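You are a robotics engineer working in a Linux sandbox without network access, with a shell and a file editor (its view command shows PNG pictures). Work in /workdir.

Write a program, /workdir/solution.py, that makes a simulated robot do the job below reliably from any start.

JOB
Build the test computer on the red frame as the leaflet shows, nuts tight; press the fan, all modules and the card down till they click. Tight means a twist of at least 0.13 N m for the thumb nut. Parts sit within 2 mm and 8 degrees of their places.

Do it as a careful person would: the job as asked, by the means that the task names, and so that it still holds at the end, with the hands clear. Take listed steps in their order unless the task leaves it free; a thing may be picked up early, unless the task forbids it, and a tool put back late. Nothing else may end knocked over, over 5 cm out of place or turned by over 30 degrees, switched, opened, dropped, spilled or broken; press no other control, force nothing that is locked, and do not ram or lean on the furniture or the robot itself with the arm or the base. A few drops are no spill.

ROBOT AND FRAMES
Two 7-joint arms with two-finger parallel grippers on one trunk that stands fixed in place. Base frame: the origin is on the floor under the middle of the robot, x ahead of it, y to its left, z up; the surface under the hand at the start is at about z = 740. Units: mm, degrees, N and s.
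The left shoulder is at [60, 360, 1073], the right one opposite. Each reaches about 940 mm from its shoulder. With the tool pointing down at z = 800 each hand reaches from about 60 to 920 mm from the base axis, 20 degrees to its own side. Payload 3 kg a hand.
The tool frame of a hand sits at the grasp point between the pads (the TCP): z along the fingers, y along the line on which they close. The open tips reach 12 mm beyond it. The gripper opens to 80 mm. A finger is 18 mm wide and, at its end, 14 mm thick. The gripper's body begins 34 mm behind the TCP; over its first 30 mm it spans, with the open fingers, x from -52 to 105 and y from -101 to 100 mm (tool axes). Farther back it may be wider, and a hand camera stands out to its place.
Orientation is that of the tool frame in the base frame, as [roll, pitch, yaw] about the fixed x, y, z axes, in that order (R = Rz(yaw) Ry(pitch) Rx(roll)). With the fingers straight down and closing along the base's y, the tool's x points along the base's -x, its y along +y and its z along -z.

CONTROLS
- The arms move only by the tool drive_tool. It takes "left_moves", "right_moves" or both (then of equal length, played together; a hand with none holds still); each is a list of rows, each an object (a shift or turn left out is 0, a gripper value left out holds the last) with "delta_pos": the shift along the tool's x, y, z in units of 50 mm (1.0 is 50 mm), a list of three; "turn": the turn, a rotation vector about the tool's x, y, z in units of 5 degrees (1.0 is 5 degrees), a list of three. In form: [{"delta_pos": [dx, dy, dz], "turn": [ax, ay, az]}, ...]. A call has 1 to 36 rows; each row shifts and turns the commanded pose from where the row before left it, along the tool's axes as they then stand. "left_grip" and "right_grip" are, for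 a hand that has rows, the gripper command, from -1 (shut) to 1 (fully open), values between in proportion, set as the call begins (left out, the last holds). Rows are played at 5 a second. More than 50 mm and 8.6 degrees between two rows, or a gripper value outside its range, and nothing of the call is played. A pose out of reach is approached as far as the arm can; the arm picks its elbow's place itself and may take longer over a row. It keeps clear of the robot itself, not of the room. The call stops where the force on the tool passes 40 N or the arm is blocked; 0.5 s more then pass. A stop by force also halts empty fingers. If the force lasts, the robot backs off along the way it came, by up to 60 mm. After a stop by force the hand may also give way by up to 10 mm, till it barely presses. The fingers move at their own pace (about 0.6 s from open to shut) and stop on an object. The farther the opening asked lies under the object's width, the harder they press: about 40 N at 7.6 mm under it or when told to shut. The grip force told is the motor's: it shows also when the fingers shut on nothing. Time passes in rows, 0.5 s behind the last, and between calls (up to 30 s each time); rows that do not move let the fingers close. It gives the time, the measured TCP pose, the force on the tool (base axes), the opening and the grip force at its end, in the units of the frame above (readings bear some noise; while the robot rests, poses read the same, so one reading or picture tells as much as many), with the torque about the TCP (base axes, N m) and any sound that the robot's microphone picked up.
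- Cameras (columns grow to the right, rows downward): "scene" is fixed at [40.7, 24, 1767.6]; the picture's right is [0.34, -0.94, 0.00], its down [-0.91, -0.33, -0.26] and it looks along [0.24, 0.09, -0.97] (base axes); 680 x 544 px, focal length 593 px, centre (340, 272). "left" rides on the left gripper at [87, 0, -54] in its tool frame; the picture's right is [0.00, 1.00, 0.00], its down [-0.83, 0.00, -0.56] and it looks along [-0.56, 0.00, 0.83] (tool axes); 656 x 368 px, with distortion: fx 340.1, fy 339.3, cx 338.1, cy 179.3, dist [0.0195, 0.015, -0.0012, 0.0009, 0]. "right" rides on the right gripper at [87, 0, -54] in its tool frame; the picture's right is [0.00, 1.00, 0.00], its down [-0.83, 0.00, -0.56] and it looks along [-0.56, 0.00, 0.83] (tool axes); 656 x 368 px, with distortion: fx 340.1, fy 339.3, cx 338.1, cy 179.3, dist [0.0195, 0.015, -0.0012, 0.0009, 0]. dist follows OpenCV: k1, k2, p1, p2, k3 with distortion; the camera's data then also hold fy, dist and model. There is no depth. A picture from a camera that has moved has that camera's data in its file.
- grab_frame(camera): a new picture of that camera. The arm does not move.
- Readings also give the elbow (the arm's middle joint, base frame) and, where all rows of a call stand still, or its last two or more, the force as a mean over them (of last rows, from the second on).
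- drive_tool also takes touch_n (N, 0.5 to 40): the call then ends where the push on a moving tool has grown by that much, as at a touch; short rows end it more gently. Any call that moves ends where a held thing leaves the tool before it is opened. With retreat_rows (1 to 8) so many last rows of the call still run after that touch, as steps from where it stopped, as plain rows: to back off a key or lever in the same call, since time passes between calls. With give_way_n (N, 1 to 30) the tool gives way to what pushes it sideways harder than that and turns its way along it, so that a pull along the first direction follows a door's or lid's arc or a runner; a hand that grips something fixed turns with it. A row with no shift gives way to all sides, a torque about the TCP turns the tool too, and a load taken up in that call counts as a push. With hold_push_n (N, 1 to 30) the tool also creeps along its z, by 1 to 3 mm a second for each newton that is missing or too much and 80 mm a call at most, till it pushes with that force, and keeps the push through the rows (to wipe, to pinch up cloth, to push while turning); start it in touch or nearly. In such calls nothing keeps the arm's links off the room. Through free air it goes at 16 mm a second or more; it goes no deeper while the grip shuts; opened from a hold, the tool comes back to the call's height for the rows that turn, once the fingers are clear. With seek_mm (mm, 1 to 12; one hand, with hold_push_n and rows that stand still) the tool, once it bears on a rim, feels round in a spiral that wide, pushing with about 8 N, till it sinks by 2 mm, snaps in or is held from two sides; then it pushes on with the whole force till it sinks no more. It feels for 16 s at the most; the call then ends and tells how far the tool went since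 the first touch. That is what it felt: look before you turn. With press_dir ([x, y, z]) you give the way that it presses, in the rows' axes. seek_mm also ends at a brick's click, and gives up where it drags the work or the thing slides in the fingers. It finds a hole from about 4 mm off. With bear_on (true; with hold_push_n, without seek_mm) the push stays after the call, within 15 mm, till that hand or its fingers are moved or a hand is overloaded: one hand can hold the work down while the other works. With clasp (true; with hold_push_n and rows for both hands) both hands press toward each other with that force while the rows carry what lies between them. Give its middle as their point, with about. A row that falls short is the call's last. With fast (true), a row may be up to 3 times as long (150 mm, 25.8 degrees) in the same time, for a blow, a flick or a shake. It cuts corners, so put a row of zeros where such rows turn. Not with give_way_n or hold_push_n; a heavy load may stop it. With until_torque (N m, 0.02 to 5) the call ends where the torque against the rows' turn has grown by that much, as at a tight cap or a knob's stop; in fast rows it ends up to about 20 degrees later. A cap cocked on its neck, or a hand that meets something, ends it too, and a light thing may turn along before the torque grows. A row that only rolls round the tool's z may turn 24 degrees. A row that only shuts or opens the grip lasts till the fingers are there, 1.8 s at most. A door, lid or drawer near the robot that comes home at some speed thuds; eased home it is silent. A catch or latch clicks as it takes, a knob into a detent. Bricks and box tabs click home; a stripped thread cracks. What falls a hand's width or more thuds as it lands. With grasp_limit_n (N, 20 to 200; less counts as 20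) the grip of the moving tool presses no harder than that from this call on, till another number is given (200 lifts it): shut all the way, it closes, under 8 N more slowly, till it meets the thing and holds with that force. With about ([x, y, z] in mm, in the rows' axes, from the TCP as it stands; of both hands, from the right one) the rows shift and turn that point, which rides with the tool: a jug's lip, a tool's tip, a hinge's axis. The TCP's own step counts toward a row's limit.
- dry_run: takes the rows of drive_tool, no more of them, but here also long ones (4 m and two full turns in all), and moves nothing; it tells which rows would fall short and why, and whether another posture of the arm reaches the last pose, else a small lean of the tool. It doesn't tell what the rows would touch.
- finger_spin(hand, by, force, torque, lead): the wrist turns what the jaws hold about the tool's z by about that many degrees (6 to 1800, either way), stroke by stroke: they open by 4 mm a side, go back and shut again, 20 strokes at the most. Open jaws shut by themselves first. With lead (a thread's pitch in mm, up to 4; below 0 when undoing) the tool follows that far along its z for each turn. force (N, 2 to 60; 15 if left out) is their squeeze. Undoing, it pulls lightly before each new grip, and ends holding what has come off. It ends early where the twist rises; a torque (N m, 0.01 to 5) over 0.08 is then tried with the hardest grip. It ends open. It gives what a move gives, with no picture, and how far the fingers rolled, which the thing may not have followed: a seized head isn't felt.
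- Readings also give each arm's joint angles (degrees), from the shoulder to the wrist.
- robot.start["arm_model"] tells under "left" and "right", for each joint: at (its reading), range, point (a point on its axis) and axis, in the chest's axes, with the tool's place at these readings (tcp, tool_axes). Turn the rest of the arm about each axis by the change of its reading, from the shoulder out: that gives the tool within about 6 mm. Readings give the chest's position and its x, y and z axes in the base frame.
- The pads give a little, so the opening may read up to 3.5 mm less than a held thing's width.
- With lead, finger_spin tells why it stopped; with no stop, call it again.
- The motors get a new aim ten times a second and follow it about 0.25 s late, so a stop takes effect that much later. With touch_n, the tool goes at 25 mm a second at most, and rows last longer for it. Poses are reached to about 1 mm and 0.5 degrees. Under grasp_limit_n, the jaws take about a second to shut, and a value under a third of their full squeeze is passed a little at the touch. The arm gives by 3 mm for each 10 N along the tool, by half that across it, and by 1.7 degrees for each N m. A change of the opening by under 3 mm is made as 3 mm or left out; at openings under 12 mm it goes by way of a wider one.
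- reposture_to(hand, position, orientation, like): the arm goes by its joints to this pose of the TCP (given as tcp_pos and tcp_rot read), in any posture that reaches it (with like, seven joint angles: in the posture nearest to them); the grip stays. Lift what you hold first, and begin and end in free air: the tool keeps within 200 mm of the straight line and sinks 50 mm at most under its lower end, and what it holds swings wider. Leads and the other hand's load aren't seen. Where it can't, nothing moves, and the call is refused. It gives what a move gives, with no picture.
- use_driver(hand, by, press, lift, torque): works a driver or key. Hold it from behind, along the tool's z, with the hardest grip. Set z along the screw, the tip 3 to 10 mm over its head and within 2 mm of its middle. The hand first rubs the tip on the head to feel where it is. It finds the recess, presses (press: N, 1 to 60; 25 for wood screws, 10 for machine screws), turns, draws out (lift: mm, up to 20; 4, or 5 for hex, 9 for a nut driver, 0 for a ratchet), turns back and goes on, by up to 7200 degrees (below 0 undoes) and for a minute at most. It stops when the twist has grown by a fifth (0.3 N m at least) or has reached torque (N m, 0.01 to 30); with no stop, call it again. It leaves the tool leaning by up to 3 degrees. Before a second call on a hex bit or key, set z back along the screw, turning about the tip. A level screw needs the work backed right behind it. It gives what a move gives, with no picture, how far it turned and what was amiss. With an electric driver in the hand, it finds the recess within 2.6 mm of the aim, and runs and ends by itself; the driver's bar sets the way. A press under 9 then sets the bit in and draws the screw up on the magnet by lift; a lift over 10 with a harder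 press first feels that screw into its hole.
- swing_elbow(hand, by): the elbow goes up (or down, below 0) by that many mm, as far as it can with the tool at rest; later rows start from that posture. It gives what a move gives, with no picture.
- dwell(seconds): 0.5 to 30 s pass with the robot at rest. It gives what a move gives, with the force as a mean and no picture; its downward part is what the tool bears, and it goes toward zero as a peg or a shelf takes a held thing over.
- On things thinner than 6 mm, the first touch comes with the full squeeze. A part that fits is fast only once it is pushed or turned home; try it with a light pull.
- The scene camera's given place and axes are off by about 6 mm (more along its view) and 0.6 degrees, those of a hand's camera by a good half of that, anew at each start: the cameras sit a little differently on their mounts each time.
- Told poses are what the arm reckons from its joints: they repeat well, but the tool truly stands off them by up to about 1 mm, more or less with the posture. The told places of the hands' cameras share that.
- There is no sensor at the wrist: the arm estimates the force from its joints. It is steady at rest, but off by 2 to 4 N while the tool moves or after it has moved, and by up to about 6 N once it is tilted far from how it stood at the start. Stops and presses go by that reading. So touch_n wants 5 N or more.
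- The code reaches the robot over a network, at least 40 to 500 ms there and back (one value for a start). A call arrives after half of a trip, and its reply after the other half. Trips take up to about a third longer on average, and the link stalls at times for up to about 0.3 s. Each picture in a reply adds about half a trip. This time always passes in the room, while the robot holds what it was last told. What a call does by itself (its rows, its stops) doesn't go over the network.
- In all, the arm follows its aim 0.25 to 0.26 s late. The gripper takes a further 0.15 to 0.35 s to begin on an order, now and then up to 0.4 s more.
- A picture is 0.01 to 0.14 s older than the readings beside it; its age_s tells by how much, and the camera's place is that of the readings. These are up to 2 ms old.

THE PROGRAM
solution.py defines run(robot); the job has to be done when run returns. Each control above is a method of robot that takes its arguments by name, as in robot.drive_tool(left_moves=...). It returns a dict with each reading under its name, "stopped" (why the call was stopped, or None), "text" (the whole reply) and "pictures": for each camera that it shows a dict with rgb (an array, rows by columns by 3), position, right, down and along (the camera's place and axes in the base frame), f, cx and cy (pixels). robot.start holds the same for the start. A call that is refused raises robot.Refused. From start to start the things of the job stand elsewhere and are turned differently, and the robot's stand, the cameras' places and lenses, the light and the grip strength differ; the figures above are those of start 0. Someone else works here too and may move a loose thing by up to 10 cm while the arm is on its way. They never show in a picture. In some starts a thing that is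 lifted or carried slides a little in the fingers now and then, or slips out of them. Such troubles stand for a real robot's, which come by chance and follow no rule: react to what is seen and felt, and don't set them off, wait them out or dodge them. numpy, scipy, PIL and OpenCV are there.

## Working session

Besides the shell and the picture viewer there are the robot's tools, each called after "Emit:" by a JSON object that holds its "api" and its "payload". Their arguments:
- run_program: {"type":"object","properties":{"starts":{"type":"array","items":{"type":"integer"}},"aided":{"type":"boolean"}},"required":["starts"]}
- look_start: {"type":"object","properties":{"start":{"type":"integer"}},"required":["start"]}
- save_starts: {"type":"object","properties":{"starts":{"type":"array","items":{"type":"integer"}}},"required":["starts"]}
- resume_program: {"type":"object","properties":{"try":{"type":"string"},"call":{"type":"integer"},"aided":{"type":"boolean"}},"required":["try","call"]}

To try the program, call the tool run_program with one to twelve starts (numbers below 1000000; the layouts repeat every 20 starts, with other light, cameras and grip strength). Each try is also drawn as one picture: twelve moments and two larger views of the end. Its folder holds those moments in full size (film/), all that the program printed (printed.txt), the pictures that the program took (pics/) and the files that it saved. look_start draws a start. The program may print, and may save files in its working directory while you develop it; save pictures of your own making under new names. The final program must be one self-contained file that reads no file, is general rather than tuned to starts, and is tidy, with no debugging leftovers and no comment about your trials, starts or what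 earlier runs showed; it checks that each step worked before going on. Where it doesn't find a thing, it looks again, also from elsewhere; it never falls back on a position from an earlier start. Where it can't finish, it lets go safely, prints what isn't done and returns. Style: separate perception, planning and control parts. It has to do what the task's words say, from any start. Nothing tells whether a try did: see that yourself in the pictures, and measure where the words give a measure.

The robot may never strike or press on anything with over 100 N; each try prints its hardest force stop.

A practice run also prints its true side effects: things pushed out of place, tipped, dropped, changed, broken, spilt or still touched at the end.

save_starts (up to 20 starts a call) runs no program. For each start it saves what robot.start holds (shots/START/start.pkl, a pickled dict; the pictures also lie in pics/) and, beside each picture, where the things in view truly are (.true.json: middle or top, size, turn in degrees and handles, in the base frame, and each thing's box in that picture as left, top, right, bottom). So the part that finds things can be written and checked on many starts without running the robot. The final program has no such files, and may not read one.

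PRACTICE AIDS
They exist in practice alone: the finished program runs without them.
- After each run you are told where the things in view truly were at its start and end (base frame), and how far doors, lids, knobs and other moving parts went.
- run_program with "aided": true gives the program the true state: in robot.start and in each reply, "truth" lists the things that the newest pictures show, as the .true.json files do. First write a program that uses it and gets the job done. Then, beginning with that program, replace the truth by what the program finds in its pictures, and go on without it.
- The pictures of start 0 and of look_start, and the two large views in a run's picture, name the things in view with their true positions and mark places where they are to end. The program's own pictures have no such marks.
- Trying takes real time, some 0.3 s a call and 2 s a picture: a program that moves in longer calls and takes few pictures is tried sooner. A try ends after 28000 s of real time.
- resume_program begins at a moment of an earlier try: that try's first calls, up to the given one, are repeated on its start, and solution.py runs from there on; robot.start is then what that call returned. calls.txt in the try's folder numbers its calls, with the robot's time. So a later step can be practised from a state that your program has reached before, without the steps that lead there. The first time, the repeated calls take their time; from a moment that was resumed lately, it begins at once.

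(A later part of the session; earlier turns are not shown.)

```bash
cd /workdir && cat src/30_vision.py src/35_finding.py src/38_tracking.py
```

```text
# ----------------------------------------------------------------------------
# Perception, first part: pictures, and fitting shapes to their edges
# ----------------------------------------------------------------------------

EDGE_NOISE = 0.5  # pixels
MODEL_ERROR = 0.2  # mm


class Lens:
    """What is learnt about one hand camera: its offset from the told place, and its colour balance."""

    def __init__(self):
        self.offset = np.eye(4)
        self.balance = np.ones(3)


class Shot:
    """A picture with its camera, and the bodies that rode on the hand when it was taken."""

    def __init__(self, picture, lens, riders=()):
        self.lens, self.riders = lens, list(riders)
        self.raw = cv2.GaussianBlur(np.asarray(picture["rgb"])[..., :3].astype(np.float32) / 255, (0, 0), 0.6)
        self.size = np.array(self.raw.shape[1::-1])
        self.told = frame_from(picture["down"], picture["along"], picture["position"])
        self.focal = np.array([picture["f"], picture.get("fy", picture["f"])], float)
        self.centre = np.array([picture["cx"], picture["cy"]], float)
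        self.distortion = np.array(picture.get("dist", np.zeros(5)), float)

    def seen_from_tool(self):
        """The same shot with the tool's axes in place of the base's."""
        shot = copy.copy(self)
        shot.told, shot.tool = inverse(self.tool) @ self.told, np.eye(4)
        shot.riders = [Body(rider.shape, inverse(self.tool) @ rider.pose) for rider in self.riders]
        return shot

    @property
    def pose(self):
        return self.told @ self.lens.offset

    @property
    def eye(self):
        return self.pose[:3, 3]

    def project(self, points):
        """Pixels of points in the base frame; what lies behind the camera falls far outside."""
        local = apply(inverse(self.pose), points)
        flat = np.clip(local[..., :2] / np.maximum(local[..., 2:], 1e-3), -3, 3)
        x, y, square = flat[..., 0], flat[..., 1], (flat ** 2).sum(-1)
        k1, k2, p1, p2, k3 = self.distortion
        gain = 1 + square * (k1 + square * (k2 + square * k3))
        bent = np.stack([x * gain + 2 * p1 * x * y + p2 * (square + 2 * x * x),
                         y * gain + 2 * p2 * x * y + p1 * (square + 2 * y * y)], -1)
        return np.where(local[..., 2:] > 20, bent * self.focal + self.centre, -1e4)

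    def rays(self, pixels):
        """Directions in the base frame, scaled to a depth of 1."""
        flat = cv2.undistortPoints(((np.asarray(pixels, float) - self.centre) / self.focal).reshape(-1, 1, 2),
                                   np.eye(3), self.distortion).reshape(-1, 2)
        return np.c_[flat, np.ones(len(flat))] @ self.pose[:3, :3].T

    def inside(self, pixels, border=2):
        return ((pixels >= border) & (pixels <= self.size - 1 - border)).all(-1)

    def shows(self, points):
        """Which points lie in the picture and are not hidden by the hand."""
        inside = self.inside(self.project(points), 4)
        inside[inside] = first_hit(self.riders, self.eye, points[inside] - self.eye)[0] > 1
        return inside

    def worth(self, points):
        """How well the shot shows points: best from near by and from straight above."""
        rays = points - self.eye
        return self.shows(points) * unit(rays)[:, 2] ** 4 / np.linalg.norm(rays, axis=1)

    def colours(self, pixels):
        """Balanced colours at an (n, m, 2) array of pixels."""
        pixels = pixels.astype(np.float32)
        return self.lens.balance.astype(np.float32) * cv2.remap(
            self.raw, pixels[..., 0], pixels[..., 1], cv2.INTER_LINEAR, borderMode=cv2.BORDER_REPLICATE)


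def tint(colours):
    """log(R/G), log(B/G) and brightness."""
    logs = np.log(colours + 0.03)
    return np.stack([logs[..., 0] - logs[..., 1], logs[..., 2] - logs[..., 1], colours.max(-1)], -1)


def likeness(tints, material):
    """From 0 to 1: how well tints suit a material (a name, or indices with -1 for anything)."""
    if isinstance(material, str):
        material = MATERIAL_NAMES.index(material)
    ranges = np.array([*MATERIALS.values(), [(-9, 9)] * 3])[material]
    outside = np.maximum(np.maximum(ranges[..., 0] - tints, tints - ranges[..., 1]), 0) / (0.1, 0.14, 0.07)
    return 1 / (1 + (outside ** 2).sum(-1))


def first_hit(bodies, eye, rays):
    """What rays meet first among the bodies: depth, and a row of body, solid, face and material (-1: nothing)."""
    depth, what = np.full(len(rays), np.inf), np.full((len(rays), 4), -1)
    direction = unit(rays)
    for number, body in enumerate(bodies):
        to_body = body.middle - eye
        rows = np.flatnonzero(to_body @ to_body - (direction @ to_body) ** 2 < body.shape.radius ** 2)
        if len(rows):
            distance, solid, face = body.cast(eye, rays[rows])
            nearer = distance < depth[rows]
            depth[rows[nearer]] = distance[nearer]
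            what[rows[nearer]] = np.c_[np.full(len(rows), number), solid, face, body.shape.material[solid]][nearer]
    return depth, what


class Trace:
    """The edges of a body that one shot should show, and where the picture has them."""

    def __init__(self, shot, body, others):
        self.shot, self.body = shot, body
        eye, scene = shot.eye, [body] + [other for other in others if other is not body]
        local, tangent, source = body.shape.edges(apply(inverse(body.pose), eye))
        rays = apply(body.pose, local) - eye
        across = np.cross(rays, tangent @ body.pose[:3, :3].T)
        length = np.linalg.norm(rays, axis=1)
        keep = shot.inside(shot.project(eye + rays), 5) & (np.linalg.norm(across, axis=1) > 0.25 * length)
        local, rays, length, source = local[keep], rays[keep], length[keep], source[keep]
        across = unit(across[keep]) * length[:, None] / shot.focal[0]
        depth, what = map(np.array, zip(*[first_hit(scene, eye, rays + s * across) for s in (-0.15, 0.15)]))
        behind = (depth - 1) * length
        own = (what[..., 0] == 0) & ((np.abs(behind) < 1) | (what[..., 1] == source[:, 0]) & (what[..., 2] == 3))
        own &= behind > -3
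        flush = own.all(0) & (what[0, :, 2:] == what[1, :, 2:]).all(1)
        keep = own.any(0) & ~(~own & (behind < -1)).any(0) & ~flush
        self.local, self.source, rays, across = local[keep], source[keep], rays[keep], across[keep]
        near = what[:, keep, 3]
        self.materials = np.array([first_hit(scene, eye, rays + s * across)[1][:, 3] for s in (-2.2, 2.2)])
        # A crease within one material shows faintly; an edge with another close beside it is read less exactly.
        self.worth = np.where(near[0] == near[1], 0.35, 1.0) * np.where((near == self.materials).all(0), 1.0, 0.4)
        self.variance = EDGE_NOISE ** 2 + self.source[:, 4] * (MODEL_ERROR * shot.focal[0] / length[keep]) ** 2
        self.normal = unit(shot.project(eye + rays + across) - shot.project(eye + rays))
        self.target, self.weight = np.zeros(len(rays)), np.zeros(len(rays))

    def sweep(self, reach):
        """Finds the one shift in the picture that suits all edges best, and tells how well (0 to 1)."""
        if not len(self.local):
            return 0.0
        pixels = self.shot.project(apply(self.body.pose, self.local))
        steps = np.arange(-(reach // 1.5), reach // 1.5 + 1) * 1.5
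        shifts = np.stack(np.meshgrid(steps, steps), -1).reshape(-1, 2)
        shifts = shifts[np.linalg.norm(shifts, axis=1) <= reach]
        few = slice(None, None, len(pixels) // 120 + 1)
        places = pixels[few, None] + shifts
        sides = [self.shot.colours(places + s * self.normal[few, None]) for s in (-2.0, 2.0)]
        tints = [tint(side) for side in sides]
        strength = np.linalg.norm(sides[0] - sides[1], axis=2) / ((tints[0] + tints[1])[..., 2] / 2 + 0.15)
        first, second = self.materials[:, few, None]
        score = likeness(tints[0], first) * likeness(tints[1], second) * strength ** 2 / (strength ** 2 + 0.15 ** 2)
        total = self.worth[few] @ (score * self.shot.inside(places)) / (self.worth[few].sum() + 3)
        best = (total * (1 - 0.15 * (shifts ** 2).sum(1) / reach ** 2)).argmax()
        self.target, self.weight = ((pixels + shifts[best]) * self.normal).sum(1), self.worth * total[best]
        return float(total[best])

    def search(self, reach):
        """Finds the best edge within reach pixels of each point; over a long reach they all go together."""
        if reach > 8 or not len(self.local):
            self.sweep(reach)
            return
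        pixels = self.shot.project(apply(self.body.pose, self.local))
        steps = np.arange(-2 * reach - 5, 2 * reach + 6) / 2
        line = pixels[:, None] + steps[:, None] * self.normal[:, None]
        along = (self.normal[:, ::-1] * (-1, 1))[:, None]
        colours = sum(self.shot.colours(line + s * along) for s in (-1.2, 0, 1.2)) / 3
        tints = tint(colours)
        slope = np.linalg.norm(colours[:, 2:] - colours[:, :-2], axis=2)[:, 3:-3]
        before, peak, after = slope[:, :-2], slope[:, 1:-1], slope[:, 2:]
        first, second = self.materials[:, :, None]
        suits = likeness(tints[:, :-10], first) * likeness(tints[:, 10:], second)
        swapped = likeness(tints[:, :-10], second) * likeness(tints[:, 10:], first)
        suits = suits * np.where(first == second, 1, 1 - 0.5 * swapped / np.maximum(suits, swapped))
        strength = peak / (tints[:, 5:-5, 2] + 0.1)
        score = suits * strength ** 2 / (strength ** 2 + 0.06 ** 2) * ((peak >= before) & (peak > after))
        score = score * self.shot.inside(line[:, 5:-5], 3) * np.where(first == second, 1, 2)
        best = (score * np.exp(-(steps[5:-5] / reach) ** 2)).argmax(1)
        rows = np.arange(len(best))
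        a, b, c = before[rows, best], peak[rows, best], after[rows, best]
        fine = np.clip((a - c) / np.minimum(a - 2 * b + c, -1e-6) / 4, -0.25, 0.25)
        self.target = (pixels * self.normal).sum(1) + steps[5:-5][best] + fine
        self.weight = self.worth * np.minimum(score[rows, best], 1)

    def errors(self):
        """Pixels from each edge point to its edge, and how these shrink as the point moves."""
        points, pose = apply(self.body.pose, self.local), self.shot.pose
        seen = apply(inverse(pose), points)
        slope = np.c_[self.normal, -(self.normal * seen[:, :2]).sum(1) / seen[:, 2]]
        slope = (slope * self.shot.focal[0] / seen[:, 2:]) @ pose[:3, :3].T
        return self.target - (self.shot.project(points) * self.normal).sum(1), slope, points


def levers(slope, points, origin):
    """How pixels change with a shift (mm) and a turn (degrees) about the origin."""
    return np.c_[slope, np.radians(np.cross(points - origin, slope))]


def robust_weights(trace, errors, scale):
    return trace.weight / (1 + (errors / scale) ** 2) ** 2 / trace.variance


def agreement(traces):
    """The share of the expected edges that the pictures show within a pixel."""
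    found = sum((trace.weight * np.exp(-trace.errors()[0] ** 2)).sum() for trace in traces)
    return found / (sum(trace.worth.sum() for trace in traces) + 5)


def fit(body, shots, freedom, others=(), reaches=(8, 4, 2, 2), axes=None):
    """Moves a body till its edges lie on those in the shots, and returns their agreement.

    freedom tells how far it may be off (three shifts, three turns), in the base's axes or in those of axes.
    """
    basis = np.kron(np.eye(2), np.eye(3) if axes is None else axes[:3, :3].T)
    prior = basis.T @ np.diag(1 / np.maximum(freedom, 1e-3) ** 2) @ basis
    start, traces = body.pose, []
    for reach in reaches:
        traces = [Trace(shot, body, [*others, *shot.riders]) for shot in shots]
        for trace in traces:
            trace.search(reach)
        for scale in (reach, reach / 2, max(reach / 3, 0.8)):
            matrix, vector = prior.copy(), prior @ difference(start, body.pose)
            for trace in traces:
                errors, slope, points = trace.errors()
                rows = levers(slope, points, body.pose[:3, 3])
                weighted = rows.T * robust_weights(trace, errors, scale)
                matrix += weighted @ rows
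                vector += weighted @ errors
            body.pose = nudged(body.pose, np.linalg.solve(matrix, vector))
    return agreement(traces)


def calibrate(lens, shots, level):
    """Finds a hand camera's offset from the open fingers and from a level body that several shots show."""
    prior = np.diag(1 / np.array([3, 3, 3, 0.4, 0.4, 0.4, 10, 10, 10, 0.01, 0.01, 10]) ** 2)
    start = level.pose
    for reach in (30, 6, 3, 2, 2):
        traces = [Trace(shot, level, shot.riders) for shot in shots]
        traces += [Trace(shot, Body(face, shot.tool), []) for shot in shots for face in FINGER_FACES]
        for trace in traces:
            trace.search(reach)
        for scale in (reach, reach / 2, max(reach / 3, 0.8)):
            matrix, vector = prior.copy(), prior @ np.r_[difference(np.eye(4), lens.offset), difference(start, level.pose)]
            for trace in traces:
                errors, slope, points = trace.errors()
                rows = np.c_[-levers(slope, points, trace.shot.eye) @ np.kron(np.eye(2), trace.shot.told[:3, :3]),
                             levers(slope, points, level.pose[:3, 3]) * (trace.body is level)]
                weighted = rows.T * robust_weights(trace, errors, scale) * (1 if trace.body is level else 4)
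                matrix += weighted @ rows
                vector += weighted @ errors
            step = np.linalg.solve(matrix, vector)
            lens.offset, level.pose = nudged(lens.offset, step[:6]), nudged(level.pose, step[6:])
    return agreement(traces[:len(shots)]), agreement(traces[len(shots):])
# ----------------------------------------------------------------------------
# Perception, second part: finding the frame and the parts
# ----------------------------------------------------------------------------

SEEN = 0.3  # the agreement from which a thing counts as seen


def find_frame(shot):
    """The frame, if the shot shows it as a red oblong."""
    guesses = []
    red = (likeness(tint(shot.raw), "red") > 0.5).astype(np.uint8)
    for outline in cv2.findContours(red, cv2.RETR_EXTERNAL, cv2.CHAIN_APPROX_NONE)[0]:
        rays = shot.rays(outline[:, 0])
        points = shot.eye + rays * (FRAME_TOP - shot.eye[2]) / rays[:, 2:]
        middle, sides, angle = cv2.minAreaRect(points[:, :2].astype(np.float32))
        if 210 < max(sides) < 360 and 160 < min(sides) < 280:
            for yaw, off in itertools.product(angle + 90 * (sides[1] > sides[0]) + np.array([0, 180]),
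                                              {0, round((max(sides) - 250) / 2), round((250 - max(sides)) / 2)}):
                frame = Body(FRAME, shift(*middle, FRAME_TOP) @ turn("z", yaw) @ shift(off - 28))
                guesses.append((fit(frame, [shot], np.array([8, 8, 3, 0, 0, 3]), reaches=(14, 4, 2)), frame))
    score, frame = max(guesses, key=lambda guess: guess[0], default=(0, None))
    return frame if score > 0.45 else None


def balance_colours(lens, shots, mat):
    """Sets a camera's colour balance so that the mat is grey."""
    points = apply(mat.pose, [(x, y, -10) for x in range(-300, 360, 6) for y in range(-180, -100, 6)])
    colours = [shot.colours(shot.project(points)[None, shot.shows(points)])[0]
               for shot in shots if shot.shows(points).any()]
    lens.balance = lens.balance * 0.45 / np.median(np.concatenate(colours), 0)


class Scene:
    """Where everything is believed to be."""

    def __init__(self, frame):
        self.frame = frame
        self.mat, self.holders = Body(MAT, frame.pose), Body(HOLDERS, frame.pose)
        self.leaflet = Body(LEAFLET, frame.pose @ LEAFLET_POSE)
        self.loose, self.built = [], []

    @property
    def bodies(self):
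        return [self.frame, self.holders, *self.built, *self.loose]

    def obstacles(self, *left_out):
        return [body for body in (self.mat, self.leaflet, *self.bodies) if body not in left_out]

    def move_computer(self, motion, moved):
        """Lets the frame and all that is built on it follow the one body that was seen to have moved."""
        for body in (self.frame, *self.built):
            if body is not moved:
                body.pose = motion @ body.pose

    def heights(self, points, bodies):
        """How high the bodies reach over and under the points, and their material there."""
        eye = np.r_[points[:, :2].mean(0), 1e6]
        rays = np.c_[points[:, :2], np.full(len(points), FRAME_TOP)] - eye
        depth, what = first_hit(bodies, eye, rays)
        return eye[2] + depth * rays[:, 2], what[:, 3]

    def drop(self, part):
        """How far a part would sink till it rests on the table, the mat or the computer."""
        cloud = part.middle + (part.cloud - part.middle) * (0.5, 0.5, 1)
        return float((cloud[:, 2] - self.heights(cloud, [self.mat, self.frame, *self.built])[0]).min())

    def base(self, step):
        return next((part for part in self.built if part.kind is step.base), self.frame)

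    def seat(self, step):
        return self.base(step).pose @ step.seat


class TopView:
    """Shots laid together as if seen from straight above, a millimetre to the cell."""

    def __init__(self, shots, scene):
        x, y = np.meshgrid(np.arange(-480, 520.0), np.arange(-300, 260.0))
        self.points = apply(scene.mat.pose, np.stack([x, y, np.full_like(x, -2)], -1))
        coarse = self.points[2::4, 2::4].reshape(-1, 3)
        worth = np.array([shot.worth(coarse) for shot in shots])
        best = np.where(worth.max(0) > 0, worth.argmax(0), -1).reshape(-1, x.shape[1] // 4).repeat(4, 0).repeat(4, 1)
        self.colours = np.full(self.points.shape, 0.45, np.float32)
        for number, shot in enumerate(shots):
            self.colours[best == number] = shot.colours(shot.project(self.points))[best == number]
        self.scene, self.tints = scene, tint(self.colours)

    def cue(self, name):
        """From 0 to 1 for each cell, with what the known things account for left out."""
        darkest = self.colours.min(-1)
        if name == "bright":
            cue, materials = np.clip((darkest - 0.3) / 0.6, 0, 1), ("white", "metal")
        elif name == "dark":
            cue, materials = np.clip((0.4 - self.tints[..., 2]) / 0.2, 0, 1), ("black", "grey")
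        elif name == "ribbed":
            cue, materials = np.clip(np.abs(darkest - cv2.blur(darkest, (5, 5))) / 0.1, 0, 1), MATERIAL_NAMES
        else:
            cue, materials = likeness(self.tints, name).astype(np.float32) ** 2, (name,)
        expected = self.scene.heights(self.points[2::4, 2::4].reshape(-1, 3), self.scene.obstacles(self.scene.mat))[1]
        known = np.isin(expected, [MATERIAL_NAMES.index(material) for material in (*materials, "hole")])
        known = cv2.dilate(known.reshape(-1, cue.shape[1] // 4).astype(np.uint8), np.ones((3, 3), np.uint8))
        return np.where(known.repeat(4, 0).repeat(4, 1), np.minimum(cue, np.median(cue)), cue)

    def spots(self, kind, count):
        """The places that stand out from all sides as this kind of part would, each with its strength."""
        cue, step = self.cue(kind.cue), max(kind.spot // 8, 1)
        cue, spot = cv2.blur(cue, (step, step))[::step, ::step], kind.spot // step
        if step > 1:
            cue = np.minimum(2 * cv2.blur(cue, (3, 3)), 1)
        disc = cv2.getStructuringElement(cv2.MORPH_ELLIPSE, (2 * spot + 1,) * 2).astype(np.float32)
        inner = cv2.filter2D(cue, -1, disc / disc.sum())
        beside = np.sort([np.roll(inner, np.round(2.2 * spot * np.array([np.cos(phase), np.sin(phase)])).astype(int), (0, 1))
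                          for phase in np.radians(np.arange(0, 360, 36))], 0)
        response = inner - beside[-4:].mean(0)
        peaks = (response >= cv2.dilate(response, disc.astype(np.uint8))) & (response > 0.04)
        order = np.argsort(-response[peaks])[:count]
        return zip(self.points[::step, ::step][peaks][order], response[peaks][order] / response.max())


def best_shots(shots, point, radius, count=2):
    """The shots that show most of what lies round a point."""
    ring = point + radius * np.array([(0, 0, 0), (1, 0, 0), (-1, 0, 0), (0, 1, 0), (0, -1, 0)])
    worth = np.array([shot.worth(ring) @ shot.shows(ring) * shot.shows(ring).sum() for shot in shots])
    return [shots[i] for i in np.argsort(-worth)[:count] if worth[i] > 0]


def guesses_at(kind, point, eye, scene):
    """A part at rest in each of its stances and yaws, with its middle on the ray from the eye to a point."""
    guesses, slant = [], (point - eye) / (point - eye)[2]
    for orientation in kind.orientations():
        part = Part(kind, placed(orientation, point - apply(orientation, kind.shape.bounds.mean(0))))
        part.pose = shift(*-scene.drop(part) * slant) @ part.pose
        guesses.append(part)
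    return guesses


def best_guess(guesses, shots, others, reach, tries=3):
    """Fits the likeliest guesses, each known to within reach mm, and returns the best with its agreement."""
    shot = shots[0]
    pixels = int(np.clip(reach * shot.focal[0] / np.linalg.norm(guesses[0].middle - shot.eye), 9, 40))
    scores = [Trace(shot, guess, [*others, *shot.riders]).sweep(pixels) for guess in guesses]
    fitted = []
    for i in np.argsort(scores)[::-1][:tries]:
        part = Part(guesses[i].kind, guesses[i].pose)
        small = part.shape.radius < 20
        freedom = np.array([reach, reach, 2, 3, 3, 10] if small else [reach, reach, 5, 8, 8, 8])
        fit(part, shots[:1], freedom * (1, 1, 0.1, 0.1, 0.1, 1), others, (pixels, 6))
        fitted.append((fit(part, shots, freedom, others, (6, 4, 3, 2)), part))
    return max(fitted, key=lambda entry: entry[0])


def level(part, scene):
    """Puts a round part that nearly rests flat exactly so, with its y axis level, and tells whether it rests flat."""
    if not part.kind.round:
        return False
    axis = part.pose[:3, 2] * (-1 if part.kind is SPACERS and part.tilt > 90 else 1)
    tilt = angle_between(axis, UP)
    stance = min((0, 45, 90, 180), key=lambda angle: abs(angle - tilt))
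    yaw = turn("z", bearing(axis if 12 < tilt < 168 else part.pose[:3, 1]) - 90 * (not 12 < tilt < 168))
    flat = Part(part.kind, placed(yaw @ turn("y", stance), part.pose[:3, 3]))
    if abs(tilt - stance) < 12 and abs(scene.drop(flat)) < 3.5:
        part.pose = raised(flat.pose, -scene.drop(flat))
        return True
    part.pose = placed(turn("z", bearing(axis)) @ turn("y", tilt), part.pose[:3, 3])
    return False


def overlap(a, b):
    """Whether two bodies take up much the same room."""
    return min(a.distance(b.middle[None])[0], b.distance(a.middle[None])[0]) < 1


def find_parts(kind, count, shots, view, scene):
    """Up to count parts of a kind that the shots show and that the scene does not hold yet."""
    found = []
    for stand in kind.stands:
        part = Part(kind, scene.holders.pose @ stand)
        near = best_shots(shots, part.middle, kind.spot, 3)
        if near:
            found.append((fit(part, near, np.array([2, 2, 1, 2, 2, 2]), scene.bodies, (5, 3, 2)) + 0.1, part))
    if sum(score > SEEN + 0.2 for score, _ in found) < count:
        for point, strength in view.spots(kind, 2 * count + 3):
            near = best_shots(shots, point, kind.spot)
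            if near:
                guesses = guesses_at(kind, point, near[0].eye, scene)
                score, part = best_guess(guesses, near, scene.bodies, 6 + kind.spot / 4)
                found.append((score * (0.6 + 0.4 * strength), part))
    parts = []
    for score, part in sorted(found, key=lambda entry: -entry[0]):
        part.score = score
        if score > SEEN and not any(overlap(part, other) for other in (*parts, *scene.loose, *scene.built)):
            level(part, scene)
            parts.append(part)
    return parts
# ----------------------------------------------------------------------------
# Perception, third part: following things from near by
# ----------------------------------------------------------------------------

def seen_in(shot, body, others):
    trace = Trace(shot, body, [*others, *shot.riders])
    trace.search(2)
    return agreement([trace])


def relocate(part, shots, scene):
    """Corrects a loose part's pose from near shots, and tells whether the last of them shows it."""
    others = [body for body in scene.bodies if body is not part]
    in_holder = any(np.linalg.norm(difference(part.pose, scene.holders.pose @ stand)) < 8 for stand in part.kind.stands)
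    if in_holder:
        fit(part, shots, np.array([3, 3, 0.4, 3, 3, 3]), others, (12, 5, 3, 2))
    elif len(shots) == 1:
        guesses = [part] + (guesses_at(part.kind, part.middle, shots[0].eye, scene) if part.kind.round else [])
        part.pose = best_guess(guesses, shots, others, 10, 4)[1].pose
    else:
        fit(part, shots, np.array([2, 2, 2, 4, 4, 4]), others, (5, 3, 2))
    if level(part, scene):
        fit(part, shots, np.array([2, 2, 0.2, 0.1, 0.1, 6]), others, (4, 2, 2))
        level(part, scene)
    return seen_in(shots[-1], part, others) > SEEN


def refit_held(held, shot):
    """Corrects a held part's pose in the tool's axes, and tells whether the shot shows it."""
    shots, start = [shot.seen_from_tool()], held.pose
    if fit(held, shots, np.array([1.2, 0.3, 0.6, 0.5, 2.5, 0.5]), reaches=(6, 3, 2)) < 0.45:
        pivot = np.array([0, 0, 6.0])
        guesses = [Part(held.kind, shift(*pivot) @ turn("y", angle) @ shift(*-pivot) @ start) for angle in range(-40, 41, 8)]
        scores = [Trace(shots[0], guess, shots[0].riders).sweep(36) for guess in guesses]
        for i in np.argsort(scores)[-3:]:
            score = fit(guesses[i], shots, np.array([6, 0.3, 4, 0.5, 8, 0.5]), reaches=(36, 8, 4, 2))
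            if score > seen_in(shots[0], held, []) + 0.08:
                held.pose = guesses[i].pose
    return seen_in(shots[0], held, []) > SEEN - 0.05


def refit_base(base, shots, scene):
    """Corrects the pose of the frame or of a part on it, and tells whether the last shot shows it."""
    start = base.pose
    score = fit(base, shots, np.array([1.5, 1.5, 0.4, 0.1, 0.1, 0.7]), scene.bodies, (6, 3, 2))
    if score < 0.5:
        moved = Body(base.shape, start)
        others = [body for body in (scene.holders, *scene.loose)]
        fit(moved, shots[-1:], np.array([12, 12, 0.2, 0.1, 0.1, 4]), others, (40, 16, 8, 4, 2))
        if seen_in(shots[-1], moved, others) > seen_in(shots[-1], base, others) + 0.1:
            base.pose = moved.pose
    scene.move_computer(base.pose @ inverse(start), base)
    return seen_in(shots[-1], base, scene.bodies) > SEEN


def height_over_seat(kind, seat, shot, scene):
    """How high a part that was put in stands over its seat, or None if the shot does not show it there."""
    part = Part(kind, seat)
    score = fit(part, [shot], np.array([0.4, 0.4, 3, 1.5, 1.5, 1.5]), scene.bodies, (10, 4, 2))
    return float(part.middle[2] - Part(kind, seat).middle[2]) if score > SEEN - 0.05 else None
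```

```bash
cd /workdir && cat src/50_kinematics.py src/55_planning.py src/60_arm.py
```

```text
# ----------------------------------------------------------------------------
# Planning, first part: what the arms can reach
# ----------------------------------------------------------------------------

def spins(axis, angles):
    """Rotation matrices about one axis, for an array of angles in radians."""
    cross = np.cross(np.eye(3), axis)
    angles = np.asarray(angles, float)[..., None, None]
    return np.eye(3) + np.sin(angles) * cross + (1 - np.cos(angles)) * (cross @ cross)


def spun(matrices, vectors):
    return np.einsum("...ij,...j->...i", matrices, vectors)


def undone(matrices):
    return np.swapaxes(matrices, -1, -2)


def angle_about(axis, a, b):
    return np.arctan2(np.cross(a, b) @ axis, (a * b).sum(-1) - (a @ axis) * (b @ axis))


def two_spins(first, second, a, b, branch):
    """The angles about two axes that bring a to b, and whether there are any."""
    a, b = np.broadcast_arrays(a, b)
    dot, normal = first @ second, np.cross(first, second)
    p = (dot * (a @ second) - b @ first) / (dot * dot - 1)
    q = (dot * (b @ first) - a @ second) / (dot * dot - 1)
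    rest = ((a * a).sum(-1) - p * p - q * q - 2 * p * q * dot) / (normal @ normal)
    between = np.outer(p, first) + np.outer(q, second) + np.outer(branch * np.sqrt(np.maximum(rest, 0)), normal)
    return angle_about(first, between, b), angle_about(second, a, between), rest > 0


class Kinematics:
    """A seven-joint arm whose first three axes meet in the shoulder."""

    def __init__(self, model, chest):
        self.rest = np.array(model["at"], float)
        self.low, self.high = np.array(model["range"], float).T
        self.low[3] = max(self.low[3], 35)  # a nearly straight elbow is hard to bend again
        self.points, self.axes = apply(chest, model["point"]), unit(model["axis"]) @ chest[:3, :3].T
        self.tool = chest @ frame_from(*model["tool_axes"][1:], model["tcp"])
        self.shoulder = self.points[0]

    def joints(self, angles):
        """A point on each joint's axis, for rows of joint angles."""
        angles = np.radians(angles - self.rest)
        rotation, offset, points = np.eye(3), np.zeros(angles.shape[:-1] + (3,)), []
        for i in range(7):
            points.append(spun(rotation, self.points[i]) + offset)
            rotation = rotation @ spins(self.axes[i], angles[..., i])
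            offset = points[-1] - spun(rotation, self.points[i])
        return np.stack(points, -2)

    def solutions(self, tool):
        """Rows of joint angles that give this tool pose, one for every few degrees of the last joint."""
        axes, shoulder, elbow, wrist = self.axes, self.shoulder, self.points[3], self.points[4]
        last = np.radians(np.arange(self.low[6], self.high[6], 2.0) - self.rest[6])
        motion = tool @ inverse(self.tool)
        hand = motion[:3, :3] @ spins(axes[6], -last)
        goal = apply(motion, self.points[6]) + spun(hand, wrist - self.points[6])
        fore, upper = (v - axes[3] * (axes[3] @ v) for v in (wrist - elbow, shoulder - elbow))
        span = ((goal - shoulder) ** 2).sum(1) - (axes[3] @ (wrist - shoulder)) ** 2
        cosine = (fore @ fore + upper @ upper - span) / (2 * np.linalg.norm(fore) * np.linalg.norm(upper))
        near = np.abs(cosine) < 1
        last, hand, goal = last[near], hand[near], goal[near]
        bend = angle_about(axes[3], fore, upper) - np.arccos(cosine[near])
        a = spun(undone(hand), shoulder - goal)
        b = spun(spins(axes[3], -bend), shoulder - elbow) + elbow - wrist
        rows = []
        for wrist_branch in (1, -1):
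            fifth, sixth, exists = two_spins(axes[4], axes[5], a, b, wrist_branch)
            arm = hand @ undone(spins(axes[3], bend) @ spins(axes[4], fifth) @ spins(axes[5], sixth))
            for shoulder_branch in (1, -1):
                first, second, _ = two_spins(axes[0], axes[1], axes[2], spun(arm, axes[2]), shoulder_branch)
                left_over = undone(spins(axes[0], first) @ spins(axes[1], second)) @ arm
                third = angle_about(axes[2], axes[1], spun(left_over, axes[1]))
                rows.append(np.c_[first, second, third, bend, fifth, sixth, last][exists])
        middle = (self.low + self.high) / 2
        return wrapped(np.degrees(np.concatenate(rows)) + self.rest - middle) + middle

    def posture(self, tool):
        """The best joint angles for a tool pose, elbow up, and their ease (below 0: out of reach)."""
        angles = self.solutions(tool)
        margin = np.minimum(angles - self.low, self.high - angles).min(1)
        usable = (margin > 1) & (np.abs(angles[:, 4]) < 100) & (np.abs(angles[:, 2]) < 70)
        usable &= self.joints(angles)[:, 3, 2] > self.shoulder[2]
        if not usable.any():
            return None, -1.0
        ease = np.where(usable, np.minimum(margin, 10) + 0.1 * (70 - np.abs(angles[:, 2])), -1)
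        return angles[ease.argmax()], float(ease.max())
# ----------------------------------------------------------------------------
# Planning, second part: grips, room for the hand, and ways
# ----------------------------------------------------------------------------

CARRYING_HEIGHT = FRAME_TOP + 100  # of the lowest point of the hand and its load
HOVER = 50.0


def room(points, obstacles, enough=12.0):
    """The least distance from the points to the obstacles, or enough if there is more."""
    for body in obstacles:
        local = apply(inverse(body.pose), points)
        near = ((local > body.shape.bounds[0] - enough) & (local < body.shape.bounds[1] + enough)).all(1)
        if near.any():
            enough = min(enough, body.shape.distance(local[near]).min())
    return enough


def hand_room(tool, gap, obstacles):
    """The room that a hand has, with more of it asked for the palm than for the fingers."""
    return min(room(apply(tool, finger_cloud(round(gap))), obstacles), room(apply(tool, PALM_CLOUD), obstacles) - 4)


def lean_of(tool):
    return angle_between(tool[:3, 2], -UP)


class Grip:
    """A pinch with the tool's pose in the part's axes."""

    def __init__(self, pinch, pose, cost):
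        self.pinch, self.pose, self.cost = pinch, pose, cost
        self.openings = [min(max(pinch.width + spare, 13), WIDEST) for spare in (13, 6)]
        self.release = min(max(pinch.width + 2.5, 12.5), WIDEST)


def grips(part):
    """The grips from above on a part as it lies, the best first."""
    found = []
    for pinch, tilt, flip in itertools.product(part.kind.pinches, np.arange(-180, 180, 7.5), (0, 180)):
        tool = backed(part.pose @ pinch.pose @ turn("y", tilt) @ turn("z", flip), pinch.depth)
        lean, upward = lean_of(tool), unit(UP - tool[:3, 1] * tool[2, 1])
        if lean < 48 and abs(tool[2, 1]) < 0.45:
            for lift in np.arange(0, 1.6 + lean / 9, 1.5):
                pose = inverse(part.pose) @ shift(*lift * upward) @ tool
                found.append(Grip(pinch, pose, pinch.cost + 0.4 * lift + (lean / 25) ** 2 + 4 * tool[2, 1] ** 2))
    return sorted(found, key=lambda grip: grip.cost)


class Plan:
    """Who takes a part with which grip and opening, and where it is to go.

    It goes to the seat in the turn given by alike, or else to a pose on the mat (rest), or else to a pose in the
    air (meeting), where the other hand goes on by a second plan.
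    """

    def __init__(self, cost, arm=None, grip=None, opening=None, alike=None, rest=None, meeting=None, second=None):
        self.cost, self.arm, self.grip, self.opening = cost, arm, grip, opening
        self.alike, self.rest, self.meeting, self.second = alike, rest, meeting, second


class Planner:
    def __init__(self, scene, arms):
        self.scene, self.arms, self.known = scene, arms, {}

    def strain(self, arm, tool):
        """From 0 for an easy pose of the arm to infinity for one out of reach."""
        key = arm.side, np.round(tool, 2).tobytes()
            ease = arm.kinematics.posture(tool)[1]
            self.known[key] = np.inf if ease < 4 else max(16 - ease, 0) * 0.25

    def crowding(self, tool, gap, obstacles, least=0.3):
        """From 0 for a hand with room to infinity for one that would touch something."""
        key = gap, least, np.round(tool, 2).tobytes()
            free = hand_room(tool, gap, obstacles)
            self.known[key] = np.inf if free < least else 0.8 * max(2 - free, 0) + 0.1 * max(6 - free, 0)

    def taking(self, arm, part, grip):
        """The cost of taking a part, and the opening to come with."""
        tool, obstacles = part.pose @ grip.pose, self.scene.obstacles(part)
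        cost = grip.cost + self.strain(arm, tool) + 0.7 * arm.parked
        if cost < np.inf:
            cost += 0.5 * self.strain(arm, backed(tool, HOVER))
        if cost < np.inf and hand_room(tool, grip.openings[1], [part]) > 0.3:
            crowding, opening = min((self.crowding(tool, opening, obstacles) + extra, opening)
                                    for opening, extra in zip(grip.openings, (0, 0.8)))
            if crowding < np.inf and self.crowding(backed(tool, HOVER), opening, obstacles) < np.inf:
                return cost + crowding, opening
        return np.inf, None

    def seating(self, arm, part, grip, step, start=None):
        """The cost of putting a part in its seat, and the turn in which it goes there."""
        best, seat = (np.inf, None), self.scene.seat(step)
        for alike in part.kind.alike:
            tool = seat @ alike @ grip.pose
            lean = angle_between(tool[:3, 2], -seat[:3, 2])
            if lean <= grip.pinch.lean:
                cost = (lean / 12) ** 2 + self.strain(arm, tool)
                cost += 0 if start is None else np.linalg.norm(difference(tool, start)[3:]) / 200
                if cost < best[0]:
                    cost += self.crowding(tool, grip.release, self.scene.obstacles(part), -4.5)
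                if cost < best[0] and self.strain(arm, raised(tool, HOVER)) < np.inf:
                    best = cost, alike
        return best

    def plan(self, part, step):
        """The best way to get a part into its seat, or a step nearer to it."""
        self.known = {}
        best = self.direct(part, step)
        if best.cost > 12:
            other = self.hand_over(part, step) if part.kind.thin else self.set_down(part)
            best = min(best, other, key=lambda plan: plan.cost)
        return best

    def direct(self, part, step):
        best = Plan(np.inf)
        for grip in grips(part):
            if grip.cost >= best.cost:
                break
            if not part.kind.thin and lean_of(grip.pose) > grip.pinch.lean or grip.pinch.lean < 0:
                continue
            for arm in self.arms:
                cost, opening = self.taking(arm, part, grip)
                if cost < best.cost:
                    more, alike = self.seating(arm, part, grip, step, part.pose @ grip.pose)
                    if cost + more < best.cost:
                        best = Plan(cost + more, arm, grip, opening, alike=alike)
        return best

    def free_places(self, part):
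        """Places on the mat where a part would be easy to take again, the best first."""
        points = apply(self.scene.mat.pose, [(x, y, -10) for x in range(-300, 361, 15) for y in range(-170, 101, 15)])
        obstacles = self.scene.obstacles(part, self.scene.mat)
        free = np.min([body.distance(points + (0, 0, z)) for body in obstacles for z in (8, 30)], 0) - part.shape.radius
        edge = np.min([points[:, :2] - points[:, :2].min(0), points[:, :2].max(0) - points[:, :2]], (0, 2))
        reach = np.array([np.linalg.norm((points - arm.kinematics.shoulder)[:, :2], axis=1) for arm in self.arms])
        usable = (free > 14) & (edge + 20 > part.shape.radius + 12) & ((reach > 350) & (reach < 680)).any(0)
        order = np.argsort(np.linalg.norm(points - part.middle, axis=1) / 15 - np.minimum(free, 50))
        places = []
        for point in points[order][usable[order]]:
            if len(places) < 5 and all(np.linalg.norm(point - other) > 50 for other in places):
                places.append(point)
        return places

    def resting(self, arm, held, pitch, gap, places):
        """The cost of setting a part down that is held thus in the tool's axes, and the tool's pose for it."""
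        best, obstacles = (np.inf, None), self.scene.obstacles(*[p for p in self.scene.loose if p is arm.wanted])
        for rank, point in enumerate(places):
            for yaw in yaws(30):
                tool = yaw @ turn("y", pitch) @ DOWN
                part = Part(held.kind, tool @ held.pose)
                tool = shift(*point - (*part.middle[:2], part.cloud[:, 2].min())) @ tool
                cost = 0.3 * rank + self.strain(arm, tool)
                if cost < best[0]:
                    cost += self.crowding(tool, gap, obstacles) + self.strain(arm, raised(tool, HOVER))
                    best = min(best, (cost, tool), key=lambda entry: entry[0])
            if best[0] < 0.3 * rank + 2.5:
                break
        return best

    @staticmethod
    def righting(held, gap):
        """The pitch of the tool that sets a part down most nearly upright, and how far from good that leaves it."""
        best = np.inf, None
        for pitch in np.arange(-45, 48, 3.75):
            tool = turn("y", pitch) @ DOWN
            part = Part(held.kind, tool @ held.pose)
            cost = min((part.tilt / 8) ** 2, 12 + ((part.tilt - 90) / 8) ** 2 if held.kind.round else np.inf)
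            if cost < best[0] and min(part.tilt, abs(part.tilt - 90)) < (21 if held.kind.round else 8):
                lowest = min(apply(tool, finger_cloud(round(gap)))[:, 2].min(), apply(tool, PALM_CLOUD)[:, 2].min() - 4)
                if lowest > part.cloud[:, 2].min() + 0.5:
                    best = cost, pitch
        return best

    def set_down(self, part):
        """A way to put a part on the mat, where it is more upright or easier to reach."""
        best, places, options = Plan(np.inf), self.free_places(part), []
        for grip in grips(part):
            if abs((part.pose @ grip.pose)[2, 1]) < 0.15 or part.tilt < 20:
                cost, pitch = self.righting(Part(part.kind, inverse(grip.pose)), grip.openings[1])
                if cost < 12 or cost < np.inf and part.tilt > 120:
                    options.append((grip.cost + cost, cost, pitch, grip))
        for least, cost, pitch, grip in sorted(options, key=lambda option: option[0]):
            if 6 + least >= best.cost - 1.5:
                break
            for arm in self.arms:
                arm.wanted = part
                taking, opening = self.taking(arm, part, grip)
                if 6 + cost + taking < best.cost:
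                    more, tool = self.resting(arm, Part(part.kind, inverse(grip.pose)), pitch, grip.openings[1], places)
                    if 6 + cost + taking + more < best.cost:
                        best = Plan(6 + cost + taking + more, arm, grip, opening, rest=tool @ inverse(grip.pose))
        return best

    def hand_over(self, part, step):
        """A way for one hand to lift a thin part and for the other to take it by its top."""
        best, seated = Plan(np.inf), Part(part.kind, self.scene.seat(step))
        lasts = [grip for grip in grips(seated) if lean_of(grip.pose) <= grip.pinch.lean and grip.cost < grip.pinch.cost + 0.4]
        for giver, taker in itertools.permutations(self.arms):
            seconds = [Plan(last.cost + cost, taker, last, last.openings[0], alike=alike)
                       for last in lasts for cost, alike in [self.seating(taker, part, last, step)] if cost < np.inf]
            for grip in grips(part):
                if 8 + grip.cost >= best.cost - 1:
                    break
                cost, opening = self.taking(giver, part, grip)
                for second in sorted(seconds, key=lambda plan: plan.cost):
                    if 8 + cost + second.cost < best.cost - 0.5 and self.apart(grip, second.grip):
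                        more, meeting = self.meeting(giver, grip, taker, second.grip)
                        if 8 + cost + second.cost + more < best.cost:
                            best = Plan(8 + cost + second.cost + more, giver, grip, opening, meeting=meeting, second=second)
        return best

    @staticmethod
    def apart(first, second):
        """Whether two hands on one part keep clear of each other, also as the second comes and the first goes."""
        for coming, going in ((0, 0), (20, 0), (HOVER, 0), (0, 20), (0, HOVER)):
            giver = backed(first.pose, going)
            obstacles = [Body(PALM, giver), Body(fingers(round(first.openings[1])), giver)]
            if hand_room(backed(second.pose, coming), second.openings[0], obstacles) < 5:
                return False
        return True

    def meeting(self, giver, first, taker, second):
        """The cost of the best pose in the air for a part that both hands hold, each leaning in from its own side."""
        a, b = first.pose[:3, 2], second.pose[:3, 2]
        across = unit(taker.kinematics.shoulder - giver.kinematics.shoulder)
        middle = (giver.kinematics.shoulder + taker.kinematics.shoulder) / 2
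        upright = frame_from(across, -UP, (0, 0, 0)) @ inverse(frame_from(a - b, a + b, first.pose[:3, 3]))
        best = np.inf, None
        for ahead, yaw, roll, pitch in itertools.product((400, 330), (0, -25, 25), (0, -18, 18), (0, -25, 25)):
            pose = shift(middle[0] + ahead, middle[1], CARRYING_HEIGHT + 60) @ turn([roll, pitch, yaw]) @ upright
            cost = (abs(yaw) + abs(roll) + abs(pitch)) / 60
            for arm, grip, back in itertools.chain(*[[(giver, first, back), (taker, second, back)] for back in (0, 70)]):
                if cost < best[0]:
                    cost += 0.5 * self.strain(arm, backed(pose @ grip.pose, back))
            if cost < best[0] and min(hand_room(pose @ grip.pose, 20, self.scene.obstacles()) for grip in (first, second)) > 7:
                best = cost, pose
        return best

    def viewpoint(self, arm, target, distance, pitch=34, yaw=0):
        """A tool pose from which the hand's camera looks at a target, as near to that pitch and yaw as can be."""
        changes = itertools.product(range(-40, 41, 10), range(-180, 180, 15))
        for lean, twist in sorted(changes, key=lambda change: 2 * abs(change[0]) + abs(change[1])):
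            tool = turn("z", yaw + twist) @ turn("y", pitch + lean) @ DOWN
            camera = tool @ arm.mount
            tool = placed(tool, target - camera[:3, 2] * distance - camera[:3, 3])
            if self.strain(arm, tool) < 2.5 and (self.scene is None or hand_room(tool, WIDEST, self.scene.obstacles()) > 7):
                return tool
        return None

    @staticmethod
    def load(arm, tool):
        """Points of the hand and of what it holds."""
        clouds = [finger_cloud(round(arm.gap)), PALM_CLOUD] + ([arm.held.cloud] if arm.held else [])
        return apply(tool, np.concatenate(clouds))

    def clear(self, arm, start, goal):
        """Whether the straight way between two poses is free."""
        count = int(np.linalg.norm(difference(goal, start)) / 20) + 1
        return self.scene is None or all(room(self.load(arm, tool), self.scene.obstacles()) > 6
                                         for tool in poses_between(start, goal, count)[1:])

    def perch(self, arm, tool):
        """A pose at the carrying height, from which the way down to this one is straight and free."""
        height = max(CARRYING_HEIGHT - self.load(arm, tool)[:, 2].min(), 0)
        outward = unit((tool[:3, 3] - arm.kinematics.shoulder) * (1, 1, 0))
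        for out in (0, 25, -25, 50, -50, 80, -80):
            perch = shift(*out * outward + height * UP) @ tool
            if self.strain(arm, perch) < np.inf and (out == 0 or self.clear(arm, tool, perch)):
                return perch
        return raised(tool, height)
# ----------------------------------------------------------------------------
# Control: one arm, its gripper and its camera
# ----------------------------------------------------------------------------

class Trouble(Exception):
    """A step did not go as planned."""


class Arm:
    def __init__(self, robot, side, readings):
        self.robot, self.side, self.readings = robot, side, readings
        chest = frame_from(*readings["chest axes"][1:], readings["chest position"])
        self.kinematics = Kinematics(readings["arm_model"][side], chest)
        self.lens = Lens()
        self.mount = inverse(self.pose) @ Shot(readings["pictures"][side], self.lens).told

    def reading(self, name):
        return np.array(self.readings[f"{self.side}_{name}"], float)

    @property
    def pose(self):
        pose = shift(*self.reading("tcp_pos"))
        pose[:3, :3] = Rotation.from_euler("xyz", self.reading("tcp_rot"), degrees=True).as_matrix()
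        return pose

    @property
    def gap(self):
        return float(self.reading("finger_gap"))

    def call(self, control, **arguments):
        try:
            reply = getattr(self.robot, control)(**arguments)
        except self.robot.Refused as refusal:
            raise Trouble(f"{control} was refused: {refusal}") from refusal
        self.readings.update(reply)
        return reply

    def drive(self, rows, gap=None, **options):
        if gap is not None:
            options[f"{self.side}_grip"] = float(np.clip(gap / 40 - 1, -1, 1))
        return self.call("drive_tool", **{f"{self.side}_moves": rows}, **options)

    def rows_to(self, goal, stride=40.0):
        """Rows along a straight line from where the tool stands."""
        start, step = self.pose, difference(goal, self.pose)
        count = int(max(np.linalg.norm(step[:3]) / stride, np.linalg.norm(step[3:]) / 7)) + 1
        poses = [nudged(start, step * i / count) for i in range(count + 1)]
        moves = [inverse(a) @ b for a, b in zip(poses, poses[1:])]
        return [{"delta_pos": (move[:3, 3] / 50).tolist(), "turn": (rotation_vector(move) / 5).tolist()}
                for move in moves]

    def glide(self, goal, stride=40.0, **options):
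        """Goes straight to a pose, and tells whether nothing stopped the tool."""
        rows = self.rows_to(goal, stride) + [{}]
        return not any(self.drive(rows[i:i + 36], **options)["stopped"] for i in range(0, len(rows), 36))

    def settle(self, goal, within=0.35):
        """Corrects the pose in small steps, as the joints stick a little."""
        for _ in range(6):
            error = difference(goal, self.pose)
            across = np.linalg.norm((error[:3] @ goal[:3, :3])[:2])
            if across < within and np.linalg.norm(error[:3]) < 1.0 and np.linalg.norm(error[3:]) < 0.6:
                return
            large = np.linalg.norm(error[:3]) > 1.5 or np.linalg.norm(error[3:]) > 1.0
            self.glide(nudged(self.pose, error * (1.0 if large else 0.6)))
            within += 0.04

    def swing(self, goal):
        """Goes by the joints to a pose in free air, ending in its best posture."""
        angles, _ = self.kinematics.posture(goal)
        if angles is None:
            raise Trouble("a pose is out of reach")
        reply = self.call("reposture_to", hand=self.side, position=goal[:3, 3].tolist(), like=angles.tolist(),
                          orientation=Rotation.from_matrix(goal[:3, :3]).as_euler("xyz", degrees=True).tolist())
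        return not reply["stopped"]

    def set_gap(self, gap, **options):
        self.drive([{}], gap=gap, **options)

    def look(self):
        picture = self.call("grab_frame", camera=self.side)["pictures"][self.side]
        shot = Shot(picture, self.lens)
        shot.tool = shot.told @ inverse(self.mount)
        shot.riders = [Body(fingers(self.gap), shot.tool)]
        return shot
```

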